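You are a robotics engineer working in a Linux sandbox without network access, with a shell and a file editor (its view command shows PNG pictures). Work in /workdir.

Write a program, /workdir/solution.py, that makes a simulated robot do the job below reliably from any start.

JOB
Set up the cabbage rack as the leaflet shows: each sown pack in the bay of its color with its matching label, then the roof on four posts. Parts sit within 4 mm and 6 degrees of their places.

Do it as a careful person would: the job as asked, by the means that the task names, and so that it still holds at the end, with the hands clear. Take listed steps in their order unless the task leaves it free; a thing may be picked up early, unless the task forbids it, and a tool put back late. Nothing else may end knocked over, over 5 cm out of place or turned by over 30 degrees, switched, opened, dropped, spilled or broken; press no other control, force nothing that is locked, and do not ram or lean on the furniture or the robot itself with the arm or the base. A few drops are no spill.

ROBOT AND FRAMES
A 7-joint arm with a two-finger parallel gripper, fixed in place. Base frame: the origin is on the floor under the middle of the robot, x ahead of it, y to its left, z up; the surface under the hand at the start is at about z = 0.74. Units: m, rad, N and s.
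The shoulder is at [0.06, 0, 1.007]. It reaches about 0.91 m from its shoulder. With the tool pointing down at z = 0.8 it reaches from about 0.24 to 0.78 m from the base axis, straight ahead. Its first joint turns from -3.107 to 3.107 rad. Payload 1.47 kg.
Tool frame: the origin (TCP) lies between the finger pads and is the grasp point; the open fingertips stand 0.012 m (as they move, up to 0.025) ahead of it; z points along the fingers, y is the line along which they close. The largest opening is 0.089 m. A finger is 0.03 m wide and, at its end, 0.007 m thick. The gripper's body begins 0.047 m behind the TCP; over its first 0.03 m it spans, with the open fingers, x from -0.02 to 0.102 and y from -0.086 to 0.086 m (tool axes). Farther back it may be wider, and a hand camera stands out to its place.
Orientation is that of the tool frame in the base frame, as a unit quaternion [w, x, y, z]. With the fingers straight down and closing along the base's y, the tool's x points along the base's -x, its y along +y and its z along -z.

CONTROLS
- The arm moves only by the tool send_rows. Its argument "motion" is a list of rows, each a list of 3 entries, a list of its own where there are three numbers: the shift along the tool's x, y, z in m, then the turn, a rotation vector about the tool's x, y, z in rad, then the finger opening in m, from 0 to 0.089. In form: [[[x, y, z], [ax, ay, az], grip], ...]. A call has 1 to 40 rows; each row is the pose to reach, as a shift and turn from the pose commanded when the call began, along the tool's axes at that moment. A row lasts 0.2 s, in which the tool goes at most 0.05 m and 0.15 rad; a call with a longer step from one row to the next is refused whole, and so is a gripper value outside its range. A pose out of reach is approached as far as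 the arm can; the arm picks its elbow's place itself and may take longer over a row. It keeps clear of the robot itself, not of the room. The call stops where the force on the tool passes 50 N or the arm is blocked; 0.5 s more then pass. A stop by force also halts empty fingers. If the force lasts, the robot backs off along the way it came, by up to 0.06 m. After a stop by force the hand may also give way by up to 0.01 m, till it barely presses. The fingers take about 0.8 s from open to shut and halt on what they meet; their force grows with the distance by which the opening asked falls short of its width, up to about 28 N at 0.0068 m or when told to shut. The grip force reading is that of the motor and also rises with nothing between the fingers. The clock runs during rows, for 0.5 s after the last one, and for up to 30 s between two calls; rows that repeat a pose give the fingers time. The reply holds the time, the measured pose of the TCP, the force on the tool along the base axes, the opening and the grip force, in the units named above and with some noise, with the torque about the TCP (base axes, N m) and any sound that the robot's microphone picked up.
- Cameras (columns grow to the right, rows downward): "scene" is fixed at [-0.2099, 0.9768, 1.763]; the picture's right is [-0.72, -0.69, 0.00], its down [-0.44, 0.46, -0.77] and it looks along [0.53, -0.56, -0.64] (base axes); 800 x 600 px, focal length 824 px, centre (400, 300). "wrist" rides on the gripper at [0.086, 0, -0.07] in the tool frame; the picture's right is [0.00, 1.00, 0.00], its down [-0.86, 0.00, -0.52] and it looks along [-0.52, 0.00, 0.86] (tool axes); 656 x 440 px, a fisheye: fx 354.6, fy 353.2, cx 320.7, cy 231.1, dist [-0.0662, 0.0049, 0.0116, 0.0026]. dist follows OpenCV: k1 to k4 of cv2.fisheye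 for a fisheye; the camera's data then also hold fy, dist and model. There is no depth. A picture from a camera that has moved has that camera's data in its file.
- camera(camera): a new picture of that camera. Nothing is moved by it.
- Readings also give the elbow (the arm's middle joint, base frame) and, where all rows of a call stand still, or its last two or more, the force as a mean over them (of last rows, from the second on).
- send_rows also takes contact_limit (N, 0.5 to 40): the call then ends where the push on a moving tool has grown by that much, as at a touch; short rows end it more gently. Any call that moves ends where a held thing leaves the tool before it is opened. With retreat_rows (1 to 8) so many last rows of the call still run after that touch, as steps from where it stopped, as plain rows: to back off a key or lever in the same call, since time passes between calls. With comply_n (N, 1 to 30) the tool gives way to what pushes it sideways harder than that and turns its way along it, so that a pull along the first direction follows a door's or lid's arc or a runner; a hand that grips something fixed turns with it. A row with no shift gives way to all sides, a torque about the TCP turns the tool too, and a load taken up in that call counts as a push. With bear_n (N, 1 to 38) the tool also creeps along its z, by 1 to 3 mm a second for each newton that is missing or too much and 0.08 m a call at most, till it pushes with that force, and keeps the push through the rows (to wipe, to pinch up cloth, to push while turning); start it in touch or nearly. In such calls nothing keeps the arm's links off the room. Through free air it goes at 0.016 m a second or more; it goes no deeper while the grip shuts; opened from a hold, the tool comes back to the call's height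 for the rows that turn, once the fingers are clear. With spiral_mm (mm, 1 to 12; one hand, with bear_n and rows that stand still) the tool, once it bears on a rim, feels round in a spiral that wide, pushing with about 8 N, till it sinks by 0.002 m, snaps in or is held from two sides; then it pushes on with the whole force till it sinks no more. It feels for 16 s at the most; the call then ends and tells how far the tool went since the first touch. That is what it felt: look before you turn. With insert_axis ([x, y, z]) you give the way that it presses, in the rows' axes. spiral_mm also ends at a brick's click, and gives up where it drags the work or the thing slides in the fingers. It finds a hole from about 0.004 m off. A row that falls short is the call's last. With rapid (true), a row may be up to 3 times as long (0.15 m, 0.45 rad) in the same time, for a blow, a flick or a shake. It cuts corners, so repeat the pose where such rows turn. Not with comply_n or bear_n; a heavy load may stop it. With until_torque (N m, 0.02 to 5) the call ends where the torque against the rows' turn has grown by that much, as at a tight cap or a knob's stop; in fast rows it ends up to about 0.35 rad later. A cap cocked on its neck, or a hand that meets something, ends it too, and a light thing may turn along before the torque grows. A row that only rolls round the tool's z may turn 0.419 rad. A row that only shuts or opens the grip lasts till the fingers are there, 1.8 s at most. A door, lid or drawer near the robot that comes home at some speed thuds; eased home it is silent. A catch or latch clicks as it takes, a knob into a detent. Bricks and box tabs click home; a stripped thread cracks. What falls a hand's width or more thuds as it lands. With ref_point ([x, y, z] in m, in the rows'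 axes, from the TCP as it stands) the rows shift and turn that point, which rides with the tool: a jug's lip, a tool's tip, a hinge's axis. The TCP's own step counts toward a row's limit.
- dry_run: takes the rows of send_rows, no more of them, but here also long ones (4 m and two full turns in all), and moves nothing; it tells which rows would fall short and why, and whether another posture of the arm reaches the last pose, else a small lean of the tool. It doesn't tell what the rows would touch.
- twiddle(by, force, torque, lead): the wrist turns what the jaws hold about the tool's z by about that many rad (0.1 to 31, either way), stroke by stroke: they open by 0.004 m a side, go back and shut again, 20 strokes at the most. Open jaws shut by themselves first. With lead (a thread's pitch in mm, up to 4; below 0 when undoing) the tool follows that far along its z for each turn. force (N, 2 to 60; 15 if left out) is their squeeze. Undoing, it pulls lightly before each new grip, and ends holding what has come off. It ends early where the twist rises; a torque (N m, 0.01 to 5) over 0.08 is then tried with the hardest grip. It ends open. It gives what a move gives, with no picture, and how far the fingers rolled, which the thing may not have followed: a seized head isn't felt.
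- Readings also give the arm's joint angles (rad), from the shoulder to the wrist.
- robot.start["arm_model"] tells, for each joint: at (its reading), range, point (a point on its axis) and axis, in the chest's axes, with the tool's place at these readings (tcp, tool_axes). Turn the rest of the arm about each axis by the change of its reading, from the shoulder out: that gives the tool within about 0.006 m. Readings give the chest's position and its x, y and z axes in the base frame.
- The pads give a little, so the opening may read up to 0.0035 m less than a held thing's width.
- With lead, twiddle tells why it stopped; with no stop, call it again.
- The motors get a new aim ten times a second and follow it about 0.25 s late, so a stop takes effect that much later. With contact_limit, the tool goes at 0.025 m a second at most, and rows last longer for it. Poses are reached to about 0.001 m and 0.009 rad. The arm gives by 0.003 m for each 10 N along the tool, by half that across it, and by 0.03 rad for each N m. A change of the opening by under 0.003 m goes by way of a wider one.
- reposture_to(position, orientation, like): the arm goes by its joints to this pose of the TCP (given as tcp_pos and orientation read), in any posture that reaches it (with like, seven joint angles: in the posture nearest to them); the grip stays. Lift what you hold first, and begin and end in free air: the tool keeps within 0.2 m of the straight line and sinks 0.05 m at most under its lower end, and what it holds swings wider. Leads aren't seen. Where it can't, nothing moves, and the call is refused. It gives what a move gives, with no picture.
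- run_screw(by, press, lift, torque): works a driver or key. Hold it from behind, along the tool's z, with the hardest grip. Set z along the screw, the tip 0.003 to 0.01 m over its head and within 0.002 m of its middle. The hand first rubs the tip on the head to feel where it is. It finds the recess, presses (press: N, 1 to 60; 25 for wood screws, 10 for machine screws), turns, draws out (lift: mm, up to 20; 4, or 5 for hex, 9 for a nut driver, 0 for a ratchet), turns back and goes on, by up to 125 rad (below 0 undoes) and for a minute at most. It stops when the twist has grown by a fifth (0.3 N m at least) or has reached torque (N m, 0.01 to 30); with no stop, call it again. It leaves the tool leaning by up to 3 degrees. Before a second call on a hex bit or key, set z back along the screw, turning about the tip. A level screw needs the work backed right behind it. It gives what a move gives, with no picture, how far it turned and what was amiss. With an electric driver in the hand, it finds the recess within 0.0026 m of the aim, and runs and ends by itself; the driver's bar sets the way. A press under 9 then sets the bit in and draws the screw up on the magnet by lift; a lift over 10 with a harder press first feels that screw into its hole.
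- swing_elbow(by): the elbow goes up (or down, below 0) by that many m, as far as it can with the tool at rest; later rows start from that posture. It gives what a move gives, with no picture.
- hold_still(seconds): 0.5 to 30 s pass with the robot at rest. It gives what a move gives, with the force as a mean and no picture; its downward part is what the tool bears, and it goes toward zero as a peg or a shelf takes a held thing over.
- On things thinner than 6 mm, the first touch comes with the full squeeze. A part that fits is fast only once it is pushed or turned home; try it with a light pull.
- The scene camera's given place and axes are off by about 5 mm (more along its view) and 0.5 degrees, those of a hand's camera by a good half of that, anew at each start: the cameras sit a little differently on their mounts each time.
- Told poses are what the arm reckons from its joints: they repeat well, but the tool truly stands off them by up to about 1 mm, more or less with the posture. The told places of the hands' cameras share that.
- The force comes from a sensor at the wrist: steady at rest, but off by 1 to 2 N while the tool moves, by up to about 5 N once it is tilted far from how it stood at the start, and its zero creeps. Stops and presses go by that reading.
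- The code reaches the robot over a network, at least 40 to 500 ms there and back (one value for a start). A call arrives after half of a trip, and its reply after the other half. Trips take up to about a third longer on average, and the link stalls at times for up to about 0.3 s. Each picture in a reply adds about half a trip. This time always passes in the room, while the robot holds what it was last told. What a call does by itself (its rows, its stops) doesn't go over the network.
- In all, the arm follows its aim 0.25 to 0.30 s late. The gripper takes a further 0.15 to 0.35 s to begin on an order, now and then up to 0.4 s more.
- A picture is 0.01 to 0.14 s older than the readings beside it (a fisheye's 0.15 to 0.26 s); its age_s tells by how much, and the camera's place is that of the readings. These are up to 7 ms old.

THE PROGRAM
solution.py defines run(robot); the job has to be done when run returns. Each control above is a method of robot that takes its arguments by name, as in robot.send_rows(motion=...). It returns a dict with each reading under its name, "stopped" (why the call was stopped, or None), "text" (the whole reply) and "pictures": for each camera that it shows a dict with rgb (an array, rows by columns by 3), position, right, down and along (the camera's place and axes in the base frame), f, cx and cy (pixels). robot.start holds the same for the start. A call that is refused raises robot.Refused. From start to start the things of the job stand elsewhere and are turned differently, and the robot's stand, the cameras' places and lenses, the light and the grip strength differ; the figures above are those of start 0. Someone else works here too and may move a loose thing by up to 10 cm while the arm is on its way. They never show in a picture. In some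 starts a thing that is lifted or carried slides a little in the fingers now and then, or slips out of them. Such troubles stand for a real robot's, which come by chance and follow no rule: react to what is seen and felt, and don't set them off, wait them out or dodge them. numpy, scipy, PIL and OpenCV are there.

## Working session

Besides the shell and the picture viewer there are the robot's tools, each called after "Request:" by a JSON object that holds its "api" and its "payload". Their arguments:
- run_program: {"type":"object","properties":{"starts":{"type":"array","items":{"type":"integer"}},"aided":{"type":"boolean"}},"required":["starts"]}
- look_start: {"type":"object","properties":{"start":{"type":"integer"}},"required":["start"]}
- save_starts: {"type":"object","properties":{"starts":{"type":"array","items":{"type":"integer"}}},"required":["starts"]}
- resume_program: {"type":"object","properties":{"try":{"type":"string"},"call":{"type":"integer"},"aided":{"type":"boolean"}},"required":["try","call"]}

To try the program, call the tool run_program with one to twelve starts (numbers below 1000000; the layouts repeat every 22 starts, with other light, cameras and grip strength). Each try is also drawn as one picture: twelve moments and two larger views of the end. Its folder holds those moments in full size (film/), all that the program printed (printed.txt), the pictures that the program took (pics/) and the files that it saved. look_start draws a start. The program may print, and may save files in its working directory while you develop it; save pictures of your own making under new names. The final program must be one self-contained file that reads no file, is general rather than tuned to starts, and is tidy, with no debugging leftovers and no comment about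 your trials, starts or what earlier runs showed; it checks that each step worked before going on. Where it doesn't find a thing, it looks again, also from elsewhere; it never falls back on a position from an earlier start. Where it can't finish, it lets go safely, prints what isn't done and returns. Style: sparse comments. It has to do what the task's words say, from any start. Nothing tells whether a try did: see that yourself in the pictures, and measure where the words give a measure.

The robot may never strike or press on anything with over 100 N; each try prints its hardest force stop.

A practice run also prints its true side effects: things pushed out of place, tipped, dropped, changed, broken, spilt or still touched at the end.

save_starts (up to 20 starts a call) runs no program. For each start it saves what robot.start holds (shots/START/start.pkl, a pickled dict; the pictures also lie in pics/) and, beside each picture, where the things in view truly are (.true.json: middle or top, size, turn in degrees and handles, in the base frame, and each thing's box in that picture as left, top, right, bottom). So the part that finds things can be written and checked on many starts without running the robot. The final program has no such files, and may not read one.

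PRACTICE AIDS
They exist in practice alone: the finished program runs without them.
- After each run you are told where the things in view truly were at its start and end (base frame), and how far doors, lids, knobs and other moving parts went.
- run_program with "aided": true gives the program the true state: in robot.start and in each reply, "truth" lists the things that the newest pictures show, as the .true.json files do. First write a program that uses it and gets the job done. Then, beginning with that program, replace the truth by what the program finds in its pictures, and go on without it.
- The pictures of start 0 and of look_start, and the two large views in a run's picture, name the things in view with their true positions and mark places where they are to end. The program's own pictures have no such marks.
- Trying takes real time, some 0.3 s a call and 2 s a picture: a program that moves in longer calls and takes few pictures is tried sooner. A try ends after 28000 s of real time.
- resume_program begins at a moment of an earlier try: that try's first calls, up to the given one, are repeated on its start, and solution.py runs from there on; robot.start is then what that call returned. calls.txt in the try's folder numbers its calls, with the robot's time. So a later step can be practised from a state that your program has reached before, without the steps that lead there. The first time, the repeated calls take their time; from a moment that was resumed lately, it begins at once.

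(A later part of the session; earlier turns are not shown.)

Request:
{"api": "run_program", "payload": {"starts": [154,155,156,157,158,159,160,161,162,163,164,165], "aided": true}}

```text
start 154: the program ran to its end; ended at 798 s after 400 calls; force stops 0; side effects: none; picture: runs/042_start154/film.png
truly, at the start (base frame, m): rack base middle [0.547, 0.089, 0.76], turned -95.0 degrees; green cell pack middle [0.6, 0.431, 0.769], turned 80.0 degrees; green stake label middle [0.403, -0.245, 0.796], turned -119.0 degrees; red cell pack middle [0.388, 0.521, 0.769], turned 84.0 degrees; red stake label middle [0.45, -0.161, 0.796], turned -119.0 degrees; yellow cell pack middle [0.659, 0.564, 0.769], turned 53.0 degrees; yellow stake label middle [0.387, -0.273, 0.796], turned -119.0 degrees; blue cell pack middle [0.582, 0.323, 0.769], turned -81.0 degrees; blue stake label middle [0.432, -0.188, 0.796], turned -119.0 degrees; purple cell pack middle [0.427, 0.364, 0.769], turned 177.0 degrees; purple stake label middle [0.416, -0.215, 0.796], turned -119.0 degrees; roof post middle [0.624, -0.166, 0.849], turned -68.0 degrees; roof post middle [0.642, -0.211, 0.849], turned -68.0 degrees; roof post middle [0.66, -0.255, 0.849], turned -68.0 degrees; roof post middle [0.678, -0.299, 0.849], turned -68.0 degrees; rack roof middle [0.347, 0.102, 0.757], turned -90.0 degrees
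truly, at the end (base frame, m): rack base middle [0.547, 0.089, 0.76], turned -95.0 degrees; green cell pack middle [0.559, 0.204, 0.779], turned -95.0 degrees; green stake label middle [0.603, 0.199, 0.822], turned -95.0 degrees; red cell pack middle [0.553, 0.148, 0.779], turned -95.0 degrees; red stake label middle [0.597, 0.145, 0.822], turned -95.0 degrees; yellow cell pack middle [0.548, 0.089, 0.779], turned -96.0 degrees; yellow stake label middle [0.59, 0.085, 0.822], turned -96.0 degrees; blue cell pack middle [0.543, 0.031, 0.779], turned -95.0 degrees; blue stake label middle [0.585, 0.028, 0.822], turned -95.0 degrees; purple cell pack middle [0.537, -0.026, 0.779], turned -95.0 degrees; purple stake label middle [0.58, -0.029, 0.822], turned -96.0 degrees; roof post middle [0.613, 0.239, 0.853], turned -20.0 degrees; roof post middle [0.584, -0.071, 0.853], turned -50.0 degrees; roof post middle [0.51, 0.249, 0.853], turned -156.0 degrees; roof post middle [0.48, -0.061, 0.853], turned -50.0 degrees; rack roof middle [0.548, 0.088, 0.952], turned -95.0 degrees
The cabbage rack is set up.

start 155: the program ran to its end; ended at 916 s after 398 calls; force stops 0; side effects: none; picture: runs/042_start155/film.png
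truly, at the start (base frame, m): rack base middle [0.615, 0.179, 0.76], turned -85.0 degrees; green cell pack middle [0.636, 0.527, 0.769], turned 107.0 degrees; green stake label middle [0.45, -0.135, 0.796], turned -57.0 degrees; red cell pack middle [0.493, 0.448, 0.769], turned -134.0 degrees; red stake label middle [0.397, -0.055, 0.796], turned -57.0 degrees; yellow cell pack middle [0.67, 0.635, 0.769], turned -91.0 degrees; yellow stake label middle [0.467, -0.162, 0.796], turned -57.0 degrees; blue cell pack middle [0.632, 0.442, 0.769], turned -89.0 degrees; blue stake label middle [0.412, -0.083, 0.796], turned -57.0 degrees; purple cell pack middle [0.425, 0.623, 0.769], turned 22.0 degrees; purple stake label middle [0.43, -0.11, 0.796], turned -57.0 degrees; roof post middle [0.624, -0.078, 0.849], turned -73.0 degrees; roof post middle [0.638, -0.124, 0.849], turned -73.0 degrees; roof post middle [0.652, -0.17, 0.849], turned -73.0 degrees; roof post middle [0.666, -0.216, 0.849], turned -73.0 degrees; rack roof middle [0.407, 0.18, 0.757], turned -94.0 degrees
truly, at the end (base frame, m): rack base middle [0.616, 0.179, 0.76], turned -85.0 degrees; green cell pack middle [0.606, 0.296, 0.779], turned -85.0 degrees; green stake label middle [0.649, 0.301, 0.822], turned -85.0 degrees; red cell pack middle [0.611, 0.237, 0.779], turned -84.0 degrees; red stake label middle [0.655, 0.242, 0.822], turned -84.0 degrees; yellow cell pack middle [0.616, 0.18, 0.779], turned -84.0 degrees; blue cell pack middle [0.622, 0.12, 0.779], turned -85.0 degrees; purple cell pack middle [0.628, 0.066, 0.779], turned -85.0 degrees; roof post middle [0.653, 0.339, 0.853], turned -39.0 degrees; roof post middle [0.681, 0.029, 0.853], turned -54.0 degrees; roof post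 middle [0.549, 0.33, 0.853], turned -28.0 degrees; roof post middle [0.578, 0.019, 0.853], turned -54.0 degrees; rack roof middle [0.617, 0.179, 0.952], turned -85.0 degrees; leaflet middle [0.822, 0.148, 0.873], turned -90.0 degrees
The cabbage rack is set up.

start 156: the program ran to its end; ended at 1019 s after 556 calls; force stops 0; side effects: none; picture: runs/042_start156/film.png
truly, at the start (base frame, m): rack base middle [0.638, 0.131, 0.76], turned -94.0 degrees; green cell pack middle [0.805, 0.398, 0.769], turned 13.0 degrees; green stake label middle [0.422, -0.201, 0.796], turned -83.0 degrees; red cell pack middle [0.568, 0.493, 0.769], turned 18.0 degrees; red stake label middle [0.41, -0.105, 0.796], turned -83.0 degrees; yellow cell pack middle [0.702, 0.536, 0.769], turned -102.0 degrees; yellow stake label middle [0.426, -0.232, 0.796], turned -83.0 degrees; blue cell pack middle [0.629, 0.363, 0.769], turned -91.0 degrees; blue stake label middle [0.411, -0.138, 0.796], turned -83.0 degrees; purple cell pack middle [0.409, 0.531, 0.769], turned 21.0 degrees; purple stake label middle [0.416, -0.169, 0.796], turned -83.0 degrees; roof post middle [0.582, -0.141, 0.849], turned -59.0 degrees; roof post middle [0.607, -0.182, 0.849], turned -59.0 degrees; roof post middle [0.632, -0.223, 0.849], turned -59.0 degrees; roof post middle [0.656, -0.264, 0.849], turned -59.0 degrees; rack roof middle [0.403, 0.152, 0.757], turned -88.0 degrees
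truly, at the end (base frame, m): rack base middle [0.638, 0.131, 0.76], turned -94.0 degrees; green cell pack middle [0.648, 0.246, 0.779], turned -95.0 degrees; green stake label middle [0.69, 0.241, 0.822], turned -95.0 degrees; red cell pack middle [0.644, 0.188, 0.779], turned -95.0 degrees; red stake label middle [0.685, 0.184, 0.822], turned -95.0 degrees; yellow cell pack middle [0.639, 0.131, 0.779], turned -94.0 degrees; yellow stake label middle [0.682, 0.127, 0.822], turned -94.0 degrees; blue cell pack middle [0.634, 0.072, 0.779], turned -95.0 degrees; blue stake label middle [0.676, 0.067, 0.822], turned -95.0 degrees; purple cell pack middle [0.631, 0.014, 0.779], turned -94.0 degrees; purple stake label middle [0.673, 0.01, 0.822], turned -94.0 degrees; roof post middle [0.702, 0.282, 0.853], turned -13.0 degrees; roof post middle [0.678, -0.029, 0.853], turned -49.0 degrees; roof post middle [0.598, 0.29, 0.853], turned 164.0 degrees; roof post middle [0.574, -0.02, 0.853], turned -36.0 degrees; rack roof middle [0.482, 0.154, 0.758], turned -100.0 degrees
Not done: roof (the roof cannot be got at).

start 157: the program ran to its end; ended at 1013 s after 477 calls; force stops 0; side effects: none; picture: runs/042_start157/film.png
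truly, at the start (base frame, m): rack base middle [0.615, 0.122, 0.76], turned -88.0 degrees; green cell pack middle [0.53, 0.532, 0.769], turned -179.0 degrees; green stake label middle [0.486, -0.203, 0.796], turned -94.0 degrees; red cell pack middle [0.411, 0.412, 0.769], turned -87.0 degrees; red stake label middle [0.493, -0.107, 0.796], turned -94.0 degrees; yellow cell pack middle [0.724, 0.578, 0.769], turned 81.0 degrees; yellow stake label middle [0.484, -0.235, 0.796], turned -94.0 degrees; blue cell pack middle [0.63, 0.351, 0.769], turned -93.0 degrees; blue stake label middle [0.488, -0.139, 0.796], turned -94.0 degrees; purple cell pack middle [0.442, 0.561, 0.769], turned 179.0 degrees; purple stake label middle [0.486, -0.171, 0.796], turned -94.0 degrees; roof post middle [0.605, -0.131, 0.849], turned -99.0 degrees; roof post middle [0.598, -0.179, 0.849], turned -99.0 degrees; roof post middle [0.59, -0.226, 0.849], turned -99.0 degrees; roof post middle [0.583, -0.274, 0.849], turned -99.0 degrees; rack roof middle [0.416, 0.169, 0.757], turned -93.0 degrees
truly, at the end (base frame, m): rack base middle [0.615, 0.122, 0.76], turned -88.0 degrees; green cell pack middle [0.61, 0.237, 0.779], turned -88.0 degrees; red cell pack middle [0.613, 0.18, 0.779], turned -88.0 degrees; yellow cell pack middle [0.614, 0.123, 0.779], turned -88.0 degrees; blue cell pack middle [0.618, 0.064, 0.779], turned -88.0 degrees; purple cell pack middle [0.618, 0.006, 0.779], turned -88.0 degrees; purple stake label middle [0.663, 0.007, 0.822], turned -88.0 degrees; roof post middle [0.661, 0.279, 0.853], turned -30.0 degrees; roof post middle [0.674, -0.032, 0.853], turned -73.0 degrees; roof post middle [0.557, 0.275, 0.853], turned -27.0 degrees; roof post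 middle [0.57, -0.037, 0.853], turned -73.0 degrees; rack roof middle [0.616, 0.12, 0.952], turned -88.0 degrees
The cabbage rack is set up.

start 158: the program ran to its end; ended at 1230 s after 617 calls; force stops 0; side effects: none; picture: runs/042_start158/film.png
truly, at the start (base frame, m): rack base middle [0.598, 0.078, 0.76], turned -98.0 degrees; green cell pack middle [0.624, 0.445, 0.769], turned -84.0 degrees; green stake label middle [0.388, -0.211, 0.796], turned -87.0 degrees; red cell pack middle [0.38, 0.362, 0.769], turned -117.0 degrees; red stake label middle [0.382, -0.115, 0.796], turned -87.0 degrees; yellow cell pack middle [0.677, 0.532, 0.769], turned -95.0 degrees; yellow stake label middle [0.389, -0.243, 0.796], turned -87.0 degrees; blue cell pack middle [0.667, 0.338, 0.769], turned -54.0 degrees; blue stake label middle [0.382, -0.148, 0.796], turned -87.0 degrees; purple cell pack middle [0.439, 0.567, 0.769], turned 100.0 degrees; purple stake label middle [0.383, -0.18, 0.796], turned -87.0 degrees; roof post middle [0.596, -0.199, 0.849], turned -83.0 degrees; roof post middle [0.603, -0.247, 0.849], turned -83.0 degrees; roof post middle [0.609, -0.294, 0.849], turned -83.0 degrees; roof post middle [0.615, -0.342, 0.849], turned -83.0 degrees; rack roof middle [0.406, 0.11, 0.757], turned -90.0 degrees
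truly, at the end (base frame, m): rack base middle [0.598, 0.079, 0.76], turned -98.0 degrees; green cell pack middle [0.617, 0.193, 0.779], turned -98.0 degrees; green stake label middle [0.66, 0.188, 0.822], turned -98.0 degrees; red cell pack middle [0.609, 0.137, 0.779], turned -98.0 degrees; red stake label middle [0.651, 0.134, 0.822], turned -97.0 degrees; yellow cell pack middle [0.597, 0.081, 0.779], turned -98.0 degrees; yellow stake label middle [0.491, -0.158, 0.741], turned -50.0 degrees; blue cell pack middle [0.597, 0.126, 0.825], turned -131.0 degrees; blue stake label middle [0.663, 0.133, 0.826], turned 42.0 degrees; purple cell pack middle [0.58, -0.038, 0.779], turned -98.0 degrees; purple stake label middle [0.622, -0.044, 0.822], turned 81.0 degrees; roof post middle [0.596, -0.199, 0.849], turned -83.0 degrees; roof post middle [0.603, -0.247, 0.849], turned -83.0 degrees; roof post middle [0.609, -0.294, 0.849], turned -83.0 degrees; roof post middle [0.615, -0.342, 0.849], turned -83.0 degrees; rack roof middle [0.406, 0.11, 0.757], turned -90.0 degrees
Not done: yellow label, first post, second post, third post, fourth post, roof (the arm was stopped on its way).

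start 159: the program ran to its end; ended at 927 s after 453 calls; force stops 0; side effects: none; picture: runs/042_start159/film.png
truly, at the start (base frame, m): rack base middle [0.559, 0.045, 0.76], turned -94.0 degrees; green cell pack middle [0.66, 0.446, 0.769], turned 123.0 degrees; green stake label middle [0.468, -0.314, 0.796], turned -98.0 degrees; red cell pack middle [0.409, 0.274, 0.769], turned -87.0 degrees; red stake label middle [0.482, -0.219, 0.796], turned -98.0 degrees; yellow cell pack middle [0.46, 0.549, 0.769], turned -103.0 degrees; yellow stake label middle [0.463, -0.346, 0.796], turned -98.0 degrees; blue cell pack middle [0.581, 0.312, 0.769], turned -78.0 degrees; blue stake label middle [0.474, -0.251, 0.796], turned -98.0 degrees; purple cell pack middle [0.42, 0.422, 0.769], turned -126.0 degrees; purple stake label middle [0.47, -0.282, 0.796], turned -98.0 degrees; roof post middle [0.665, -0.214, 0.849], turned -95.0 degrees; roof post middle [0.66, -0.262, 0.849], turned -95.0 degrees; roof post middle [0.656, -0.309, 0.849], turned -95.0 degrees; roof post middle [0.652, -0.357, 0.849], turned -95.0 degrees; rack roof middle [0.337, 0.013, 0.757], turned -95.0 degrees
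truly, at the end (base frame, m): rack base middle [0.559, 0.045, 0.76], turned -94.0 degrees; green cell pack middle [0.568, 0.162, 0.779], turned -94.0 degrees; red cell pack middle [0.565, 0.101, 0.779], turned -94.0 degrees; yellow cell pack middle [0.559, 0.045, 0.779], turned -94.0 degrees; blue cell pack middle [0.556, -0.014, 0.779], turned -95.0 degrees; blue stake label middle [0.599, -0.019, 0.822], turned -94.0 degrees; purple cell pack middle [0.551, -0.071, 0.779], turned -94.0 degrees; purple stake label middle [0.594, -0.073, 0.822], turned -94.0 degrees; roof post middle [0.622, 0.196, 0.853], turned -49.0 degrees; roof post middle [0.598, -0.114, 0.853], turned -79.0 degrees; roof post middle [0.518, 0.204, 0.853], turned -34.0 degrees; roof post middle [0.495, -0.107, 0.853], turned -142.0 degrees; rack roof middle [0.56, 0.044, 0.952], turned -94.0 degrees; leaflet middle [0.798, 0.122, 0.873], turned -80.0 degrees
The cabbage rack is set up.

start 160: the program ran to its end; ended at 1369 s after 619 calls; force stops 0; side effects: none; picture: runs/042_start160/film.png
truly, at the start (base frame, m): rack base middle [0.605, 0.059, 0.76], turned -93.0 degrees; green cell pack middle [0.711, 0.494, 0.769], turned 74.0 degrees; green stake label middle [0.463, -0.278, 0.796], turned -100.0 degrees; red cell pack middle [0.42, 0.333, 0.769], turned -103.0 degrees; red stake label middle [0.48, -0.184, 0.796], turned -100.0 degrees; yellow cell pack middle [0.546, 0.44, 0.769], turned 7.0 degrees; yellow stake label middle [0.457, -0.31, 0.796], turned -100.0 degrees; blue cell pack middle [0.679, 0.36, 0.769], turned 0.0 degrees; blue stake label middle [0.471, -0.215, 0.796], turned -100.0 degrees; purple cell pack middle [0.438, 0.475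, 0.769], turned -164.0 degrees; purple stake label middle [0.466, -0.246, 0.796], turned -100.0 degrees; roof post middle [0.594, -0.196, 0.849], turned -99.0 degrees; roof post middle [0.587, -0.244, 0.849], turned -99.0 degrees; roof post middle [0.58, -0.291, 0.849], turned -99.0 degrees; roof post middle [0.573, -0.339, 0.849], turned -99.0 degrees; rack roof middle [0.413, 0.098, 0.757], turned -90.0 degrees
truly, at the end (base frame, m): rack base middle [0.605, 0.059, 0.76], turned -93.0 degrees; green cell pack middle [0.613, 0.174, 0.779], turned -94.0 degrees; red cell pack middle [0.607, 0.116, 0.779], turned -94.0 degrees; yellow cell pack middle [0.606, 0.06, 0.779], turned -93.0 degrees; blue cell pack middle [0.604, 0.002, 0.779], turned -93.0 degrees; purple cell pack middle [0.6, -0.057, 0.779], turned -94.0 degrees; purple stake label middle [0.643, -0.061, 0.822], turned -94.0 degrees; roof post middle [0.666, 0.212, 0.853], turned -46.0 degrees; roof post middle [0.648, -0.099, 0.853], turned -78.0 degrees; roof post middle [0.562, 0.218, 0.853], turned -30.0 degrees; roof post middle [0.544, -0.093, 0.853], turned -78.0 degrees; rack roof middle [0.606, 0.06, 0.952], turned -93.0 degrees; leaflet middle [0.869, 0.067, 0.873], turned -94.0 degrees
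The cabbage rack is set up.

start 161: the program ran to its end; ended at 827 s after 404 calls; force stops 0; side effects: none; picture: runs/042_start161/film.png
truly, at the start (base frame, m): rack base middle [0.564, 0.216, 0.76], turned -87.0 degrees; green cell pack middle [0.591, 0.523, 0.769], turned -98.0 degrees; green stake label middle [0.346, -0.117, 0.796], turned -113.0 degrees; red cell pack middle [0.381, 0.446, 0.769], turned 77.0 degrees; red stake label middle [0.382, -0.029, 0.796], turned -113.0 degrees; yellow cell pack middle [0.687, 0.615, 0.769], turned 116.0 degrees; yellow stake label middle [0.333, -0.147, 0.796], turned -113.0 degrees; blue cell pack middle [0.557, 0.438, 0.769], turned -88.0 degrees; blue stake label middle [0.368, -0.057, 0.796], turned -113.0 degrees; purple cell pack middle [0.365, 0.586, 0.769], turned 33.0 degrees; purple stake label middle [0.355, -0.087, 0.796], turned -113.0 degrees; roof post middle [0.599, -0.087, 0.849], turned -64.0 degrees; roof post middle [0.62, -0.13, 0.849], turned -64.0 degrees; roof post middle [0.641, -0.173, 0.849], turned -64.0 degrees; roof post middle [0.662, -0.216, 0.849], turned -64.0 degrees; rack roof middle [0.384, 0.209, 0.757], turned -92.0 degrees
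truly, at the end (base frame, m): rack base middle [0.564, 0.216, 0.76], turned -87.0 degrees; green cell pack middle [0.557, 0.332, 0.779], turned -87.0 degrees; green stake label middle [0.599, 0.335, 0.822], turned -87.0 degrees; red cell pack middle [0.562, 0.275, 0.779], turned -86.0 degrees; yellow cell pack middle [0.564, 0.216, 0.779], turned -87.0 degrees; blue cell pack middle [0.565, 0.157, 0.779], turned -87.0 degrees; purple cell pack middle [0.57, 0.1, 0.779], turned -87.0 degrees; roof post middle [0.607, 0.375, 0.853], turned -26.0 degrees; roof post middle [0.624, 0.063, 0.853], turned -41.0 degrees; roof post middle [0.503, 0.369, 0.853], turned -11.0 degrees; roof post middle [0.52, 0.058, 0.853], turned -42.0 degrees; rack roof middle [0.564, 0.215, 0.952], turned -87.0 degrees; leaflet middle [0.784, 0.3, 0.873], turned -86.0 degrees
The cabbage rack is set up.

start 162: the program ran to its end; ended at 1176 s after 569 calls; force stops 0; side effects: none; picture: runs/042_start162/film.png
truly, at the start (base frame, m): rack base middle [0.566, 0.021, 0.76], turned -92.0 degrees; green cell pack middle [0.654, 0.354, 0.769], turned 95.0 degrees; green stake label middle [0.362, -0.271, 0.796], turned -117.0 degrees; red cell pack middle [0.364, 0.305, 0.769], turned -86.0 degrees; red stake label middle [0.405, -0.185, 0.796], turned -117.0 degrees; yellow cell pack middle [0.51, 0.552, 0.769], turned 109.0 degrees; yellow stake label middle [0.348, -0.3, 0.796], turned -117.0 degrees; blue cell pack middle [0.511, 0.287, 0.769], turned -97.0 degrees; blue stake label middle [0.388, -0.213, 0.796], turned -117.0 degrees; purple cell pack middle [0.385, 0.429, 0.769], turned 102.0 degrees; purple stake label middle [0.374, -0.241,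 0.796], turned -117.0 degrees; roof post middle [0.647, -0.232, 0.849], turned -111.0 degrees; roof post middle [0.63, -0.277, 0.849], turned -111.0 degrees; roof post middle [0.613, -0.322, 0.849], turned -111.0 degrees; roof post middle [0.595, -0.367, 0.849], turned -111.0 degrees; rack roof middle [0.39, 0.052, 0.757], turned -93.0 degrees
truly, at the end (base frame, m): rack base middle [0.566, 0.021, 0.76], turned -92.0 degrees; green cell pack middle [0.571, 0.138, 0.779], turned -91.0 degrees; green stake label middle [0.614, 0.138, 0.822], turned -91.0 degrees; red cell pack middle [0.569, 0.079, 0.779], turned -92.0 degrees; red stake label middle [0.612, 0.077, 0.822], turned -92.0 degrees; yellow cell pack middle [0.567, 0.021, 0.779], turned -92.0 degrees; blue cell pack middle [0.565, -0.037, 0.779], turned -92.0 degrees; blue stake label middle [0.608, -0.039, 0.822], turned -92.0 degrees; purple cell pack middle [0.564, -0.095, 0.779], turned -92.0 degrees; purple stake label middle [0.608, -0.096, 0.822], turned -92.0 degrees; roof post middle [0.623, 0.175, 0.853], turned -46.0 degrees; roof post middle [0.613, -0.136, 0.853], turned -77.0 degrees; roof post middle [0.519, 0.179, 0.853], turned 24.0 degrees; roof post middle [0.509, -0.134, 0.853], turned -101.0 degrees; rack roof middle [0.567, 0.021, 0.952], turned -92.0 degrees; leaflet middle [0.787, 0.071, 0.873], turned -85.0 degrees
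The cabbage rack is set up.

start 163: the program ran to its end; ended at 380 s after 190 calls; force stops 0; side effects: none; picture: runs/042_start163/film.png
truly, at the start (base frame, m): rack base middle [0.545, 0.163, 0.76], turned -93.0 degrees; green cell pack middle [0.475, 0.465, 0.769], turned -87.0 degrees; green stake label middle [0.324, -0.164, 0.796], turned -87.0 degrees; red cell pack middle [0.395, 0.398, 0.769], turned -87.0 degrees; red stake label middle [0.319, -0.068, 0.796], turned -87.0 degrees; yellow cell pack middle [0.57, 0.582, 0.769], turned 110.0 degrees; yellow stake label middle [0.325, -0.196, 0.796], turned -87.0 degrees; blue cell pack middle [0.603, 0.402, 0.769], turned -88.0 degrees; blue stake label middle [0.318, -0.1, 0.796], turned -87.0 degrees; purple cell pack middle [0.383, 0.61, 0.769], turned -13.0 degrees; purple stake label middle [0.319, -0.132, 0.796], turned -87.0 degrees; roof post middle [0.649, -0.116, 0.849], turned -118.0 degrees; roof post middle [0.627, -0.159, 0.849], turned -118.0 degrees; roof post middle [0.604, -0.201, 0.849], turned -118.0 degrees; roof post middle [0.582, -0.243, 0.849], turned -118.0 degrees; rack roof middle [0.362, 0.169, 0.757], turned -86.0 degrees
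truly, at the end (base frame, m): rack base middle [0.545, 0.163, 0.76], turned -93.0 degrees; green cell pack middle [0.553, 0.279, 0.779], turned -93.0 degrees; green stake label middle [0.533, -0.035, 0.741], turned -102.0 degrees; red cell pack middle [0.548, 0.221, 0.779], turned -94.0 degrees; red stake label middle [0.591, 0.218, 0.822], turned -93.0 degrees; yellow cell pack middle [0.545, 0.163, 0.779], turned -93.0 degrees; yellow stake label middle [0.324, -0.196, 0.796], turned -87.0 degrees; blue cell pack middle [0.544, 0.104, 0.779], turned -93.0 degrees; blue stake label middle [0.587, 0.101, 0.822], turned -93.0 degrees; purple cell pack middle [0.538, 0.048, 0.779], turned -94.0 degrees; purple stake label middle [0.581, 0.045, 0.822], turned -94.0 degrees; roof post middle [0.649, -0.116, 0.849], turned -118.0 degrees; roof post middle [0.627, -0.159, 0.849], turned -118.0 degrees; roof post middle [0.604, -0.201, 0.849], turned -118.0 degrees; roof post middle [0.582, -0.243, 0.849], turned -118.0 degrees; rack roof middle [0.362, 0.169, 0.757], turned -86.0 degrees
Not done: green label, yellow label, first post, second post, third post, fourth post, roof (no clear way).

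start 164: the program ran to its end; ended at 1353 s after 622 calls; force stops 0; side effects: none; picture: runs/042_start164/film.png
truly, at the start (base frame, m): rack base middle [0.398, 0.467, 0.76], turned -59.0 degrees; green cell pack middle [0.217, 0.773, 0.769], turned 77.0 degrees; green stake label middle [0.52, 0.121, 0.796], turned -12.0 degrees; red cell pack middle [0.069, 0.52, 0.769], turned -42.0 degrees; red stake label middle [0.426, 0.141, 0.796], turned -12.0 degrees; yellow cell pack middle [-0.049, 0.753, 0.769], turned 96.0 degrees; yellow stake label middle [0.552, 0.114, 0.796], turned -12.0 degrees; blue cell pack middle [0.187, 0.61, 0.769], turned -47.0 degrees; blue stake label middle [0.457, 0.132, 0.796], turned -12.0 degrees; purple cell pack middle [0.013, 0.59, 0.769], turned -68.0 degrees; purple stake label middle [0.488, 0.125, 0.796], turned -12.0 degrees; roof post middle [0.602, 0.298, 0.849], turned -44.0 degrees; roof post middle [0.636, 0.264, 0.849], turned -44.0 degrees; roof post middle [0.671, 0.23, 0.849], turned -44.0 degrees; roof post middle [0.705, 0.197, 0.849], turned -44.0 degrees; rack roof middle [0.257, 0.303, 0.757], turned -47.0 degrees
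truly, at the end (base frame, m): rack base middle [0.398, 0.467, 0.76], turned -59.0 degrees; green cell pack middle [0.338, 0.567, 0.779], turned -58.0 degrees; red cell pack middle [0.368, 0.516, 0.779], turned -59.0 degrees; yellow cell pack middle [0.399, 0.468, 0.779], turned -59.0 degrees; blue cell pack middle [0.43, 0.418, 0.779], turned -58.0 degrees; purple cell pack middle [0.458, 0.368, 0.779], turned -59.0 degrees; roof post middle [0.361, 0.627, 0.853], turned 2.0 degrees; roof post middle [0.523, 0.36, 0.853], turned -85.0 degrees; roof post middle [0.272, 0.573, 0.853], turned 1.0 degrees; roof post middle [0.435, 0.306, 0.853], turned -14.0 degrees; rack roof middle [0.398, 0.468, 0.952], turned -59.0 degrees; leaflet middle [0.584, 0.622, 0.873], turned -49.0 degrees
The cabbage rack is set up.

start 165: the program ran to its end; ended at 1082 s after 573 calls; force stops 0; side effects: none; picture: runs/042_start165/film.png
truly, at the start (base frame, m): rack base middle [0.581, 0.043, 0.76], turned -93.0 degrees; green cell pack middle [0.572, 0.391, 0.769], turned 63.0 degrees; green stake label middle [0.541, -0.306, 0.796], turned -74.0 degrees; red cell pack middle [0.421, 0.301, 0.769], turned -106.0 degrees; red stake label middle [0.515, -0.214, 0.796], turned -74.0 degrees; yellow cell pack middle [0.65, 0.513, 0.769], turned -118.0 degrees; yellow stake label middle [0.55, -0.337, 0.796], turned -74.0 degrees; blue cell pack middle [0.57, 0.287, 0.769], turned -108.0 degrees; blue stake label middle [0.521, -0.245, 0.796], turned -74.0 degrees; purple cell pack middle [0.422, 0.471, 0.769], turned 97.0 degrees; purple stake label middle [0.53, -0.276, 0.796], turned -74.0 degrees; roof post middle [0.665, -0.228, 0.849], turned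 -70.0 degrees; roof post middle [0.681, -0.273, 0.849], turned -70.0 degrees; roof post middle [0.697, -0.319, 0.849], turned -70.0 degrees; roof post middle [0.713, -0.364, 0.849], turned -70.0 degrees; rack roof middle [0.395, 0.045, 0.757], turned -92.0 degrees
truly, at the end (base frame, m): rack base middle [0.58, 0.043, 0.76], turned -93.0 degrees; green cell pack middle [0.585, 0.159, 0.779], turned -93.0 degrees; green stake label middle [0.628, 0.158, 0.822], turned -93.0 degrees; red cell pack middle [0.582, 0.101, 0.779], turned -94.0 degrees; yellow cell pack middle [0.58, 0.043, 0.779], turned -93.0 degrees; blue cell pack middle [0.575, -0.016, 0.779], turned -93.0 degrees; purple cell pack middle [0.573, -0.072, 0.779], turned -93.0 degrees; roof post middle [0.641, 0.195, 0.853], turned -33.0 degrees; roof post middle [0.623, -0.116, 0.853], turned -73.0 degrees; roof post middle [0.537, 0.202, 0.853], turned -18.0 degrees; roof post middle [0.519, -0.109, 0.853], turned -64.0 degrees; rack roof middle [0.581, 0.043, 0.952], turned -93.0 degrees; leaflet middle [0.856, 0.155, 0.873], turned -83.0 degrees
The cabbage rack is set up.
```

```bash
cd /workdir && ls src && wc -l src/*.py && tail -40 runs/042_start163/notes.txt | cut -c1-220
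```

```text
dev.py
p0_parts.py
p1_vision.py
p1z_skin.py
p2_arm.py
p3_job.py
p3z_plan.py
p4_steps.py
    90 src/dev.py
   209 src/p0_parts.py
   402 src/p1_vision.py
   220 src/p1z_skin.py
   225 src/p2_arm.py
   346 src/p3_job.py
   261 src/p3z_plan.py
   495 src/p4_steps.py
  2248 total
137 275s STEP carry
139 279s    held label 0.5 T[0.4 0.8 -0.5 y-0.4 t0]
139 279s    measure rack 0 0.536 0.935 [0.177 1.15 -0.0001] 0.219 T[-0.3 -1.3 -0.0 y-0.3 t0]
139 279s    own edges 0.71 [0.183 0.286 0.0001] T[-0.1 -1.0 -0.0 y-0.2 t0]
139 279s    seated blue pack 0.958 [0.608 1.91 0.392] 0.652 True T[-0.5 -0.7 0.4 y-0.3 t0]
145 290s    lowered [0.698 0.925 -0.915] [-0.3 -0.8 -0.1] 0.002
149 298s    seated blue label 0.852 [0.731 0.778 -0.253] 0.791 True T[0.4 -0.9 0.2 y-0.6 t0]
149 298s STEP pick ['purple label', 'green label', 'yellow label']
149 298s    plan purple label 0 0.004 [0 -0 75] [-86.7 -0 0] 0.002 False
151 303s    measure label block 0 0.768 0.938 [-0.121 0.36 0.0001] -0.0632 
154 309s    gripped purple label 0.002 [0 -0.9 -0.4] [-0.0673 -0.864 -0.4]
155 312s STEP carry
157 316s    held label 2 T[0.5 0.5 -0.3 y-0.2 t0]
157 316s    measure rack 0 0.681 0.961 [-0.171 -0.342 -0] 0.00395 T[-0.3 -1.4 -0.0 y-0.2 t0]
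157 316s    own edges 0.736 [0.356 0.0258 0] T[0.1 -1.4 -0.0 y-0.3 t0]
157 316s    seated purple pack 0.909 [-1.86 -0.447 0.159] 0.877 True T[-0.0 -0.3 0.2 y0.4 t0]
163 327s    lowered [-0.367 0.79 -0.383] [0.2 -0.8 -0.5] 0.002
167 335s    seated purple label 0.75 [0.875 -0.358 0.856] 1.15 True T[0.7 -0.8 1.2 y0.3 t1]
167 335s STEP pick ['green label', 'yellow label']
167 335s    plan green label 0 0.004 [0 0 75] [-86.7 0 0] 0.002 False
169 339s    measure label block 1 0.815 0.969 [-0.481 -3.87 -0.0001] 0.375 
172 346s    gripped green label 0.002 [0.2 -1 -0.4] [-0.0256 -0.255 -0.3]
173 348s STEP carry
173 348s SABOTAGE row 10 of 24
175 353s    STOP sabotage [0.516 0.0271 0.908] [0.552 0.277 0.909] [0.1 -0.8 -0.6] 0 [-0.585 0.035 0.649 2.19 -0.024 0.93 1.66]
175 353s SETBACK the arm was stopped on its way
176 354s LOST green label [0.516 0.0274 0.834]
178 356s STEP find_again green label
180 360s    seated green label 0.118 [3.08 2.47 -1.06] 0.106 True T[-208.8 -134.9 53.9 y15.5 t90]!tilt0
180 360s    tight way -0.00583 [0.03 0.03] [0.166 -0.177 0.901]
182 365s    seated green label 0.111 [0.834 -3 -2.5] 0.142 True T[-214.4 -133.0 52.5 y15.6 t90]!tilt0
183 368s    tight way -0.0259 [0.03 0.03] [0.466 0.0244 0.991]
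183 368s SETBACK no clear way
186 371s    measure label block 0 0.795 0.826 [1.92 0.369 -0] 0.0627 
186 371s STEP find_again green label
186 371s    tight way -0.0256 [0.03 0.03] [0.466 0.0244 0.991]
186 371s SETBACK no clear way
189 374s    measure label block 0 0.773 0.887 [-0.232 -0.408 -0] -0.153 
190 380s rss 269 real 543
190 380s cpu 13.7
```

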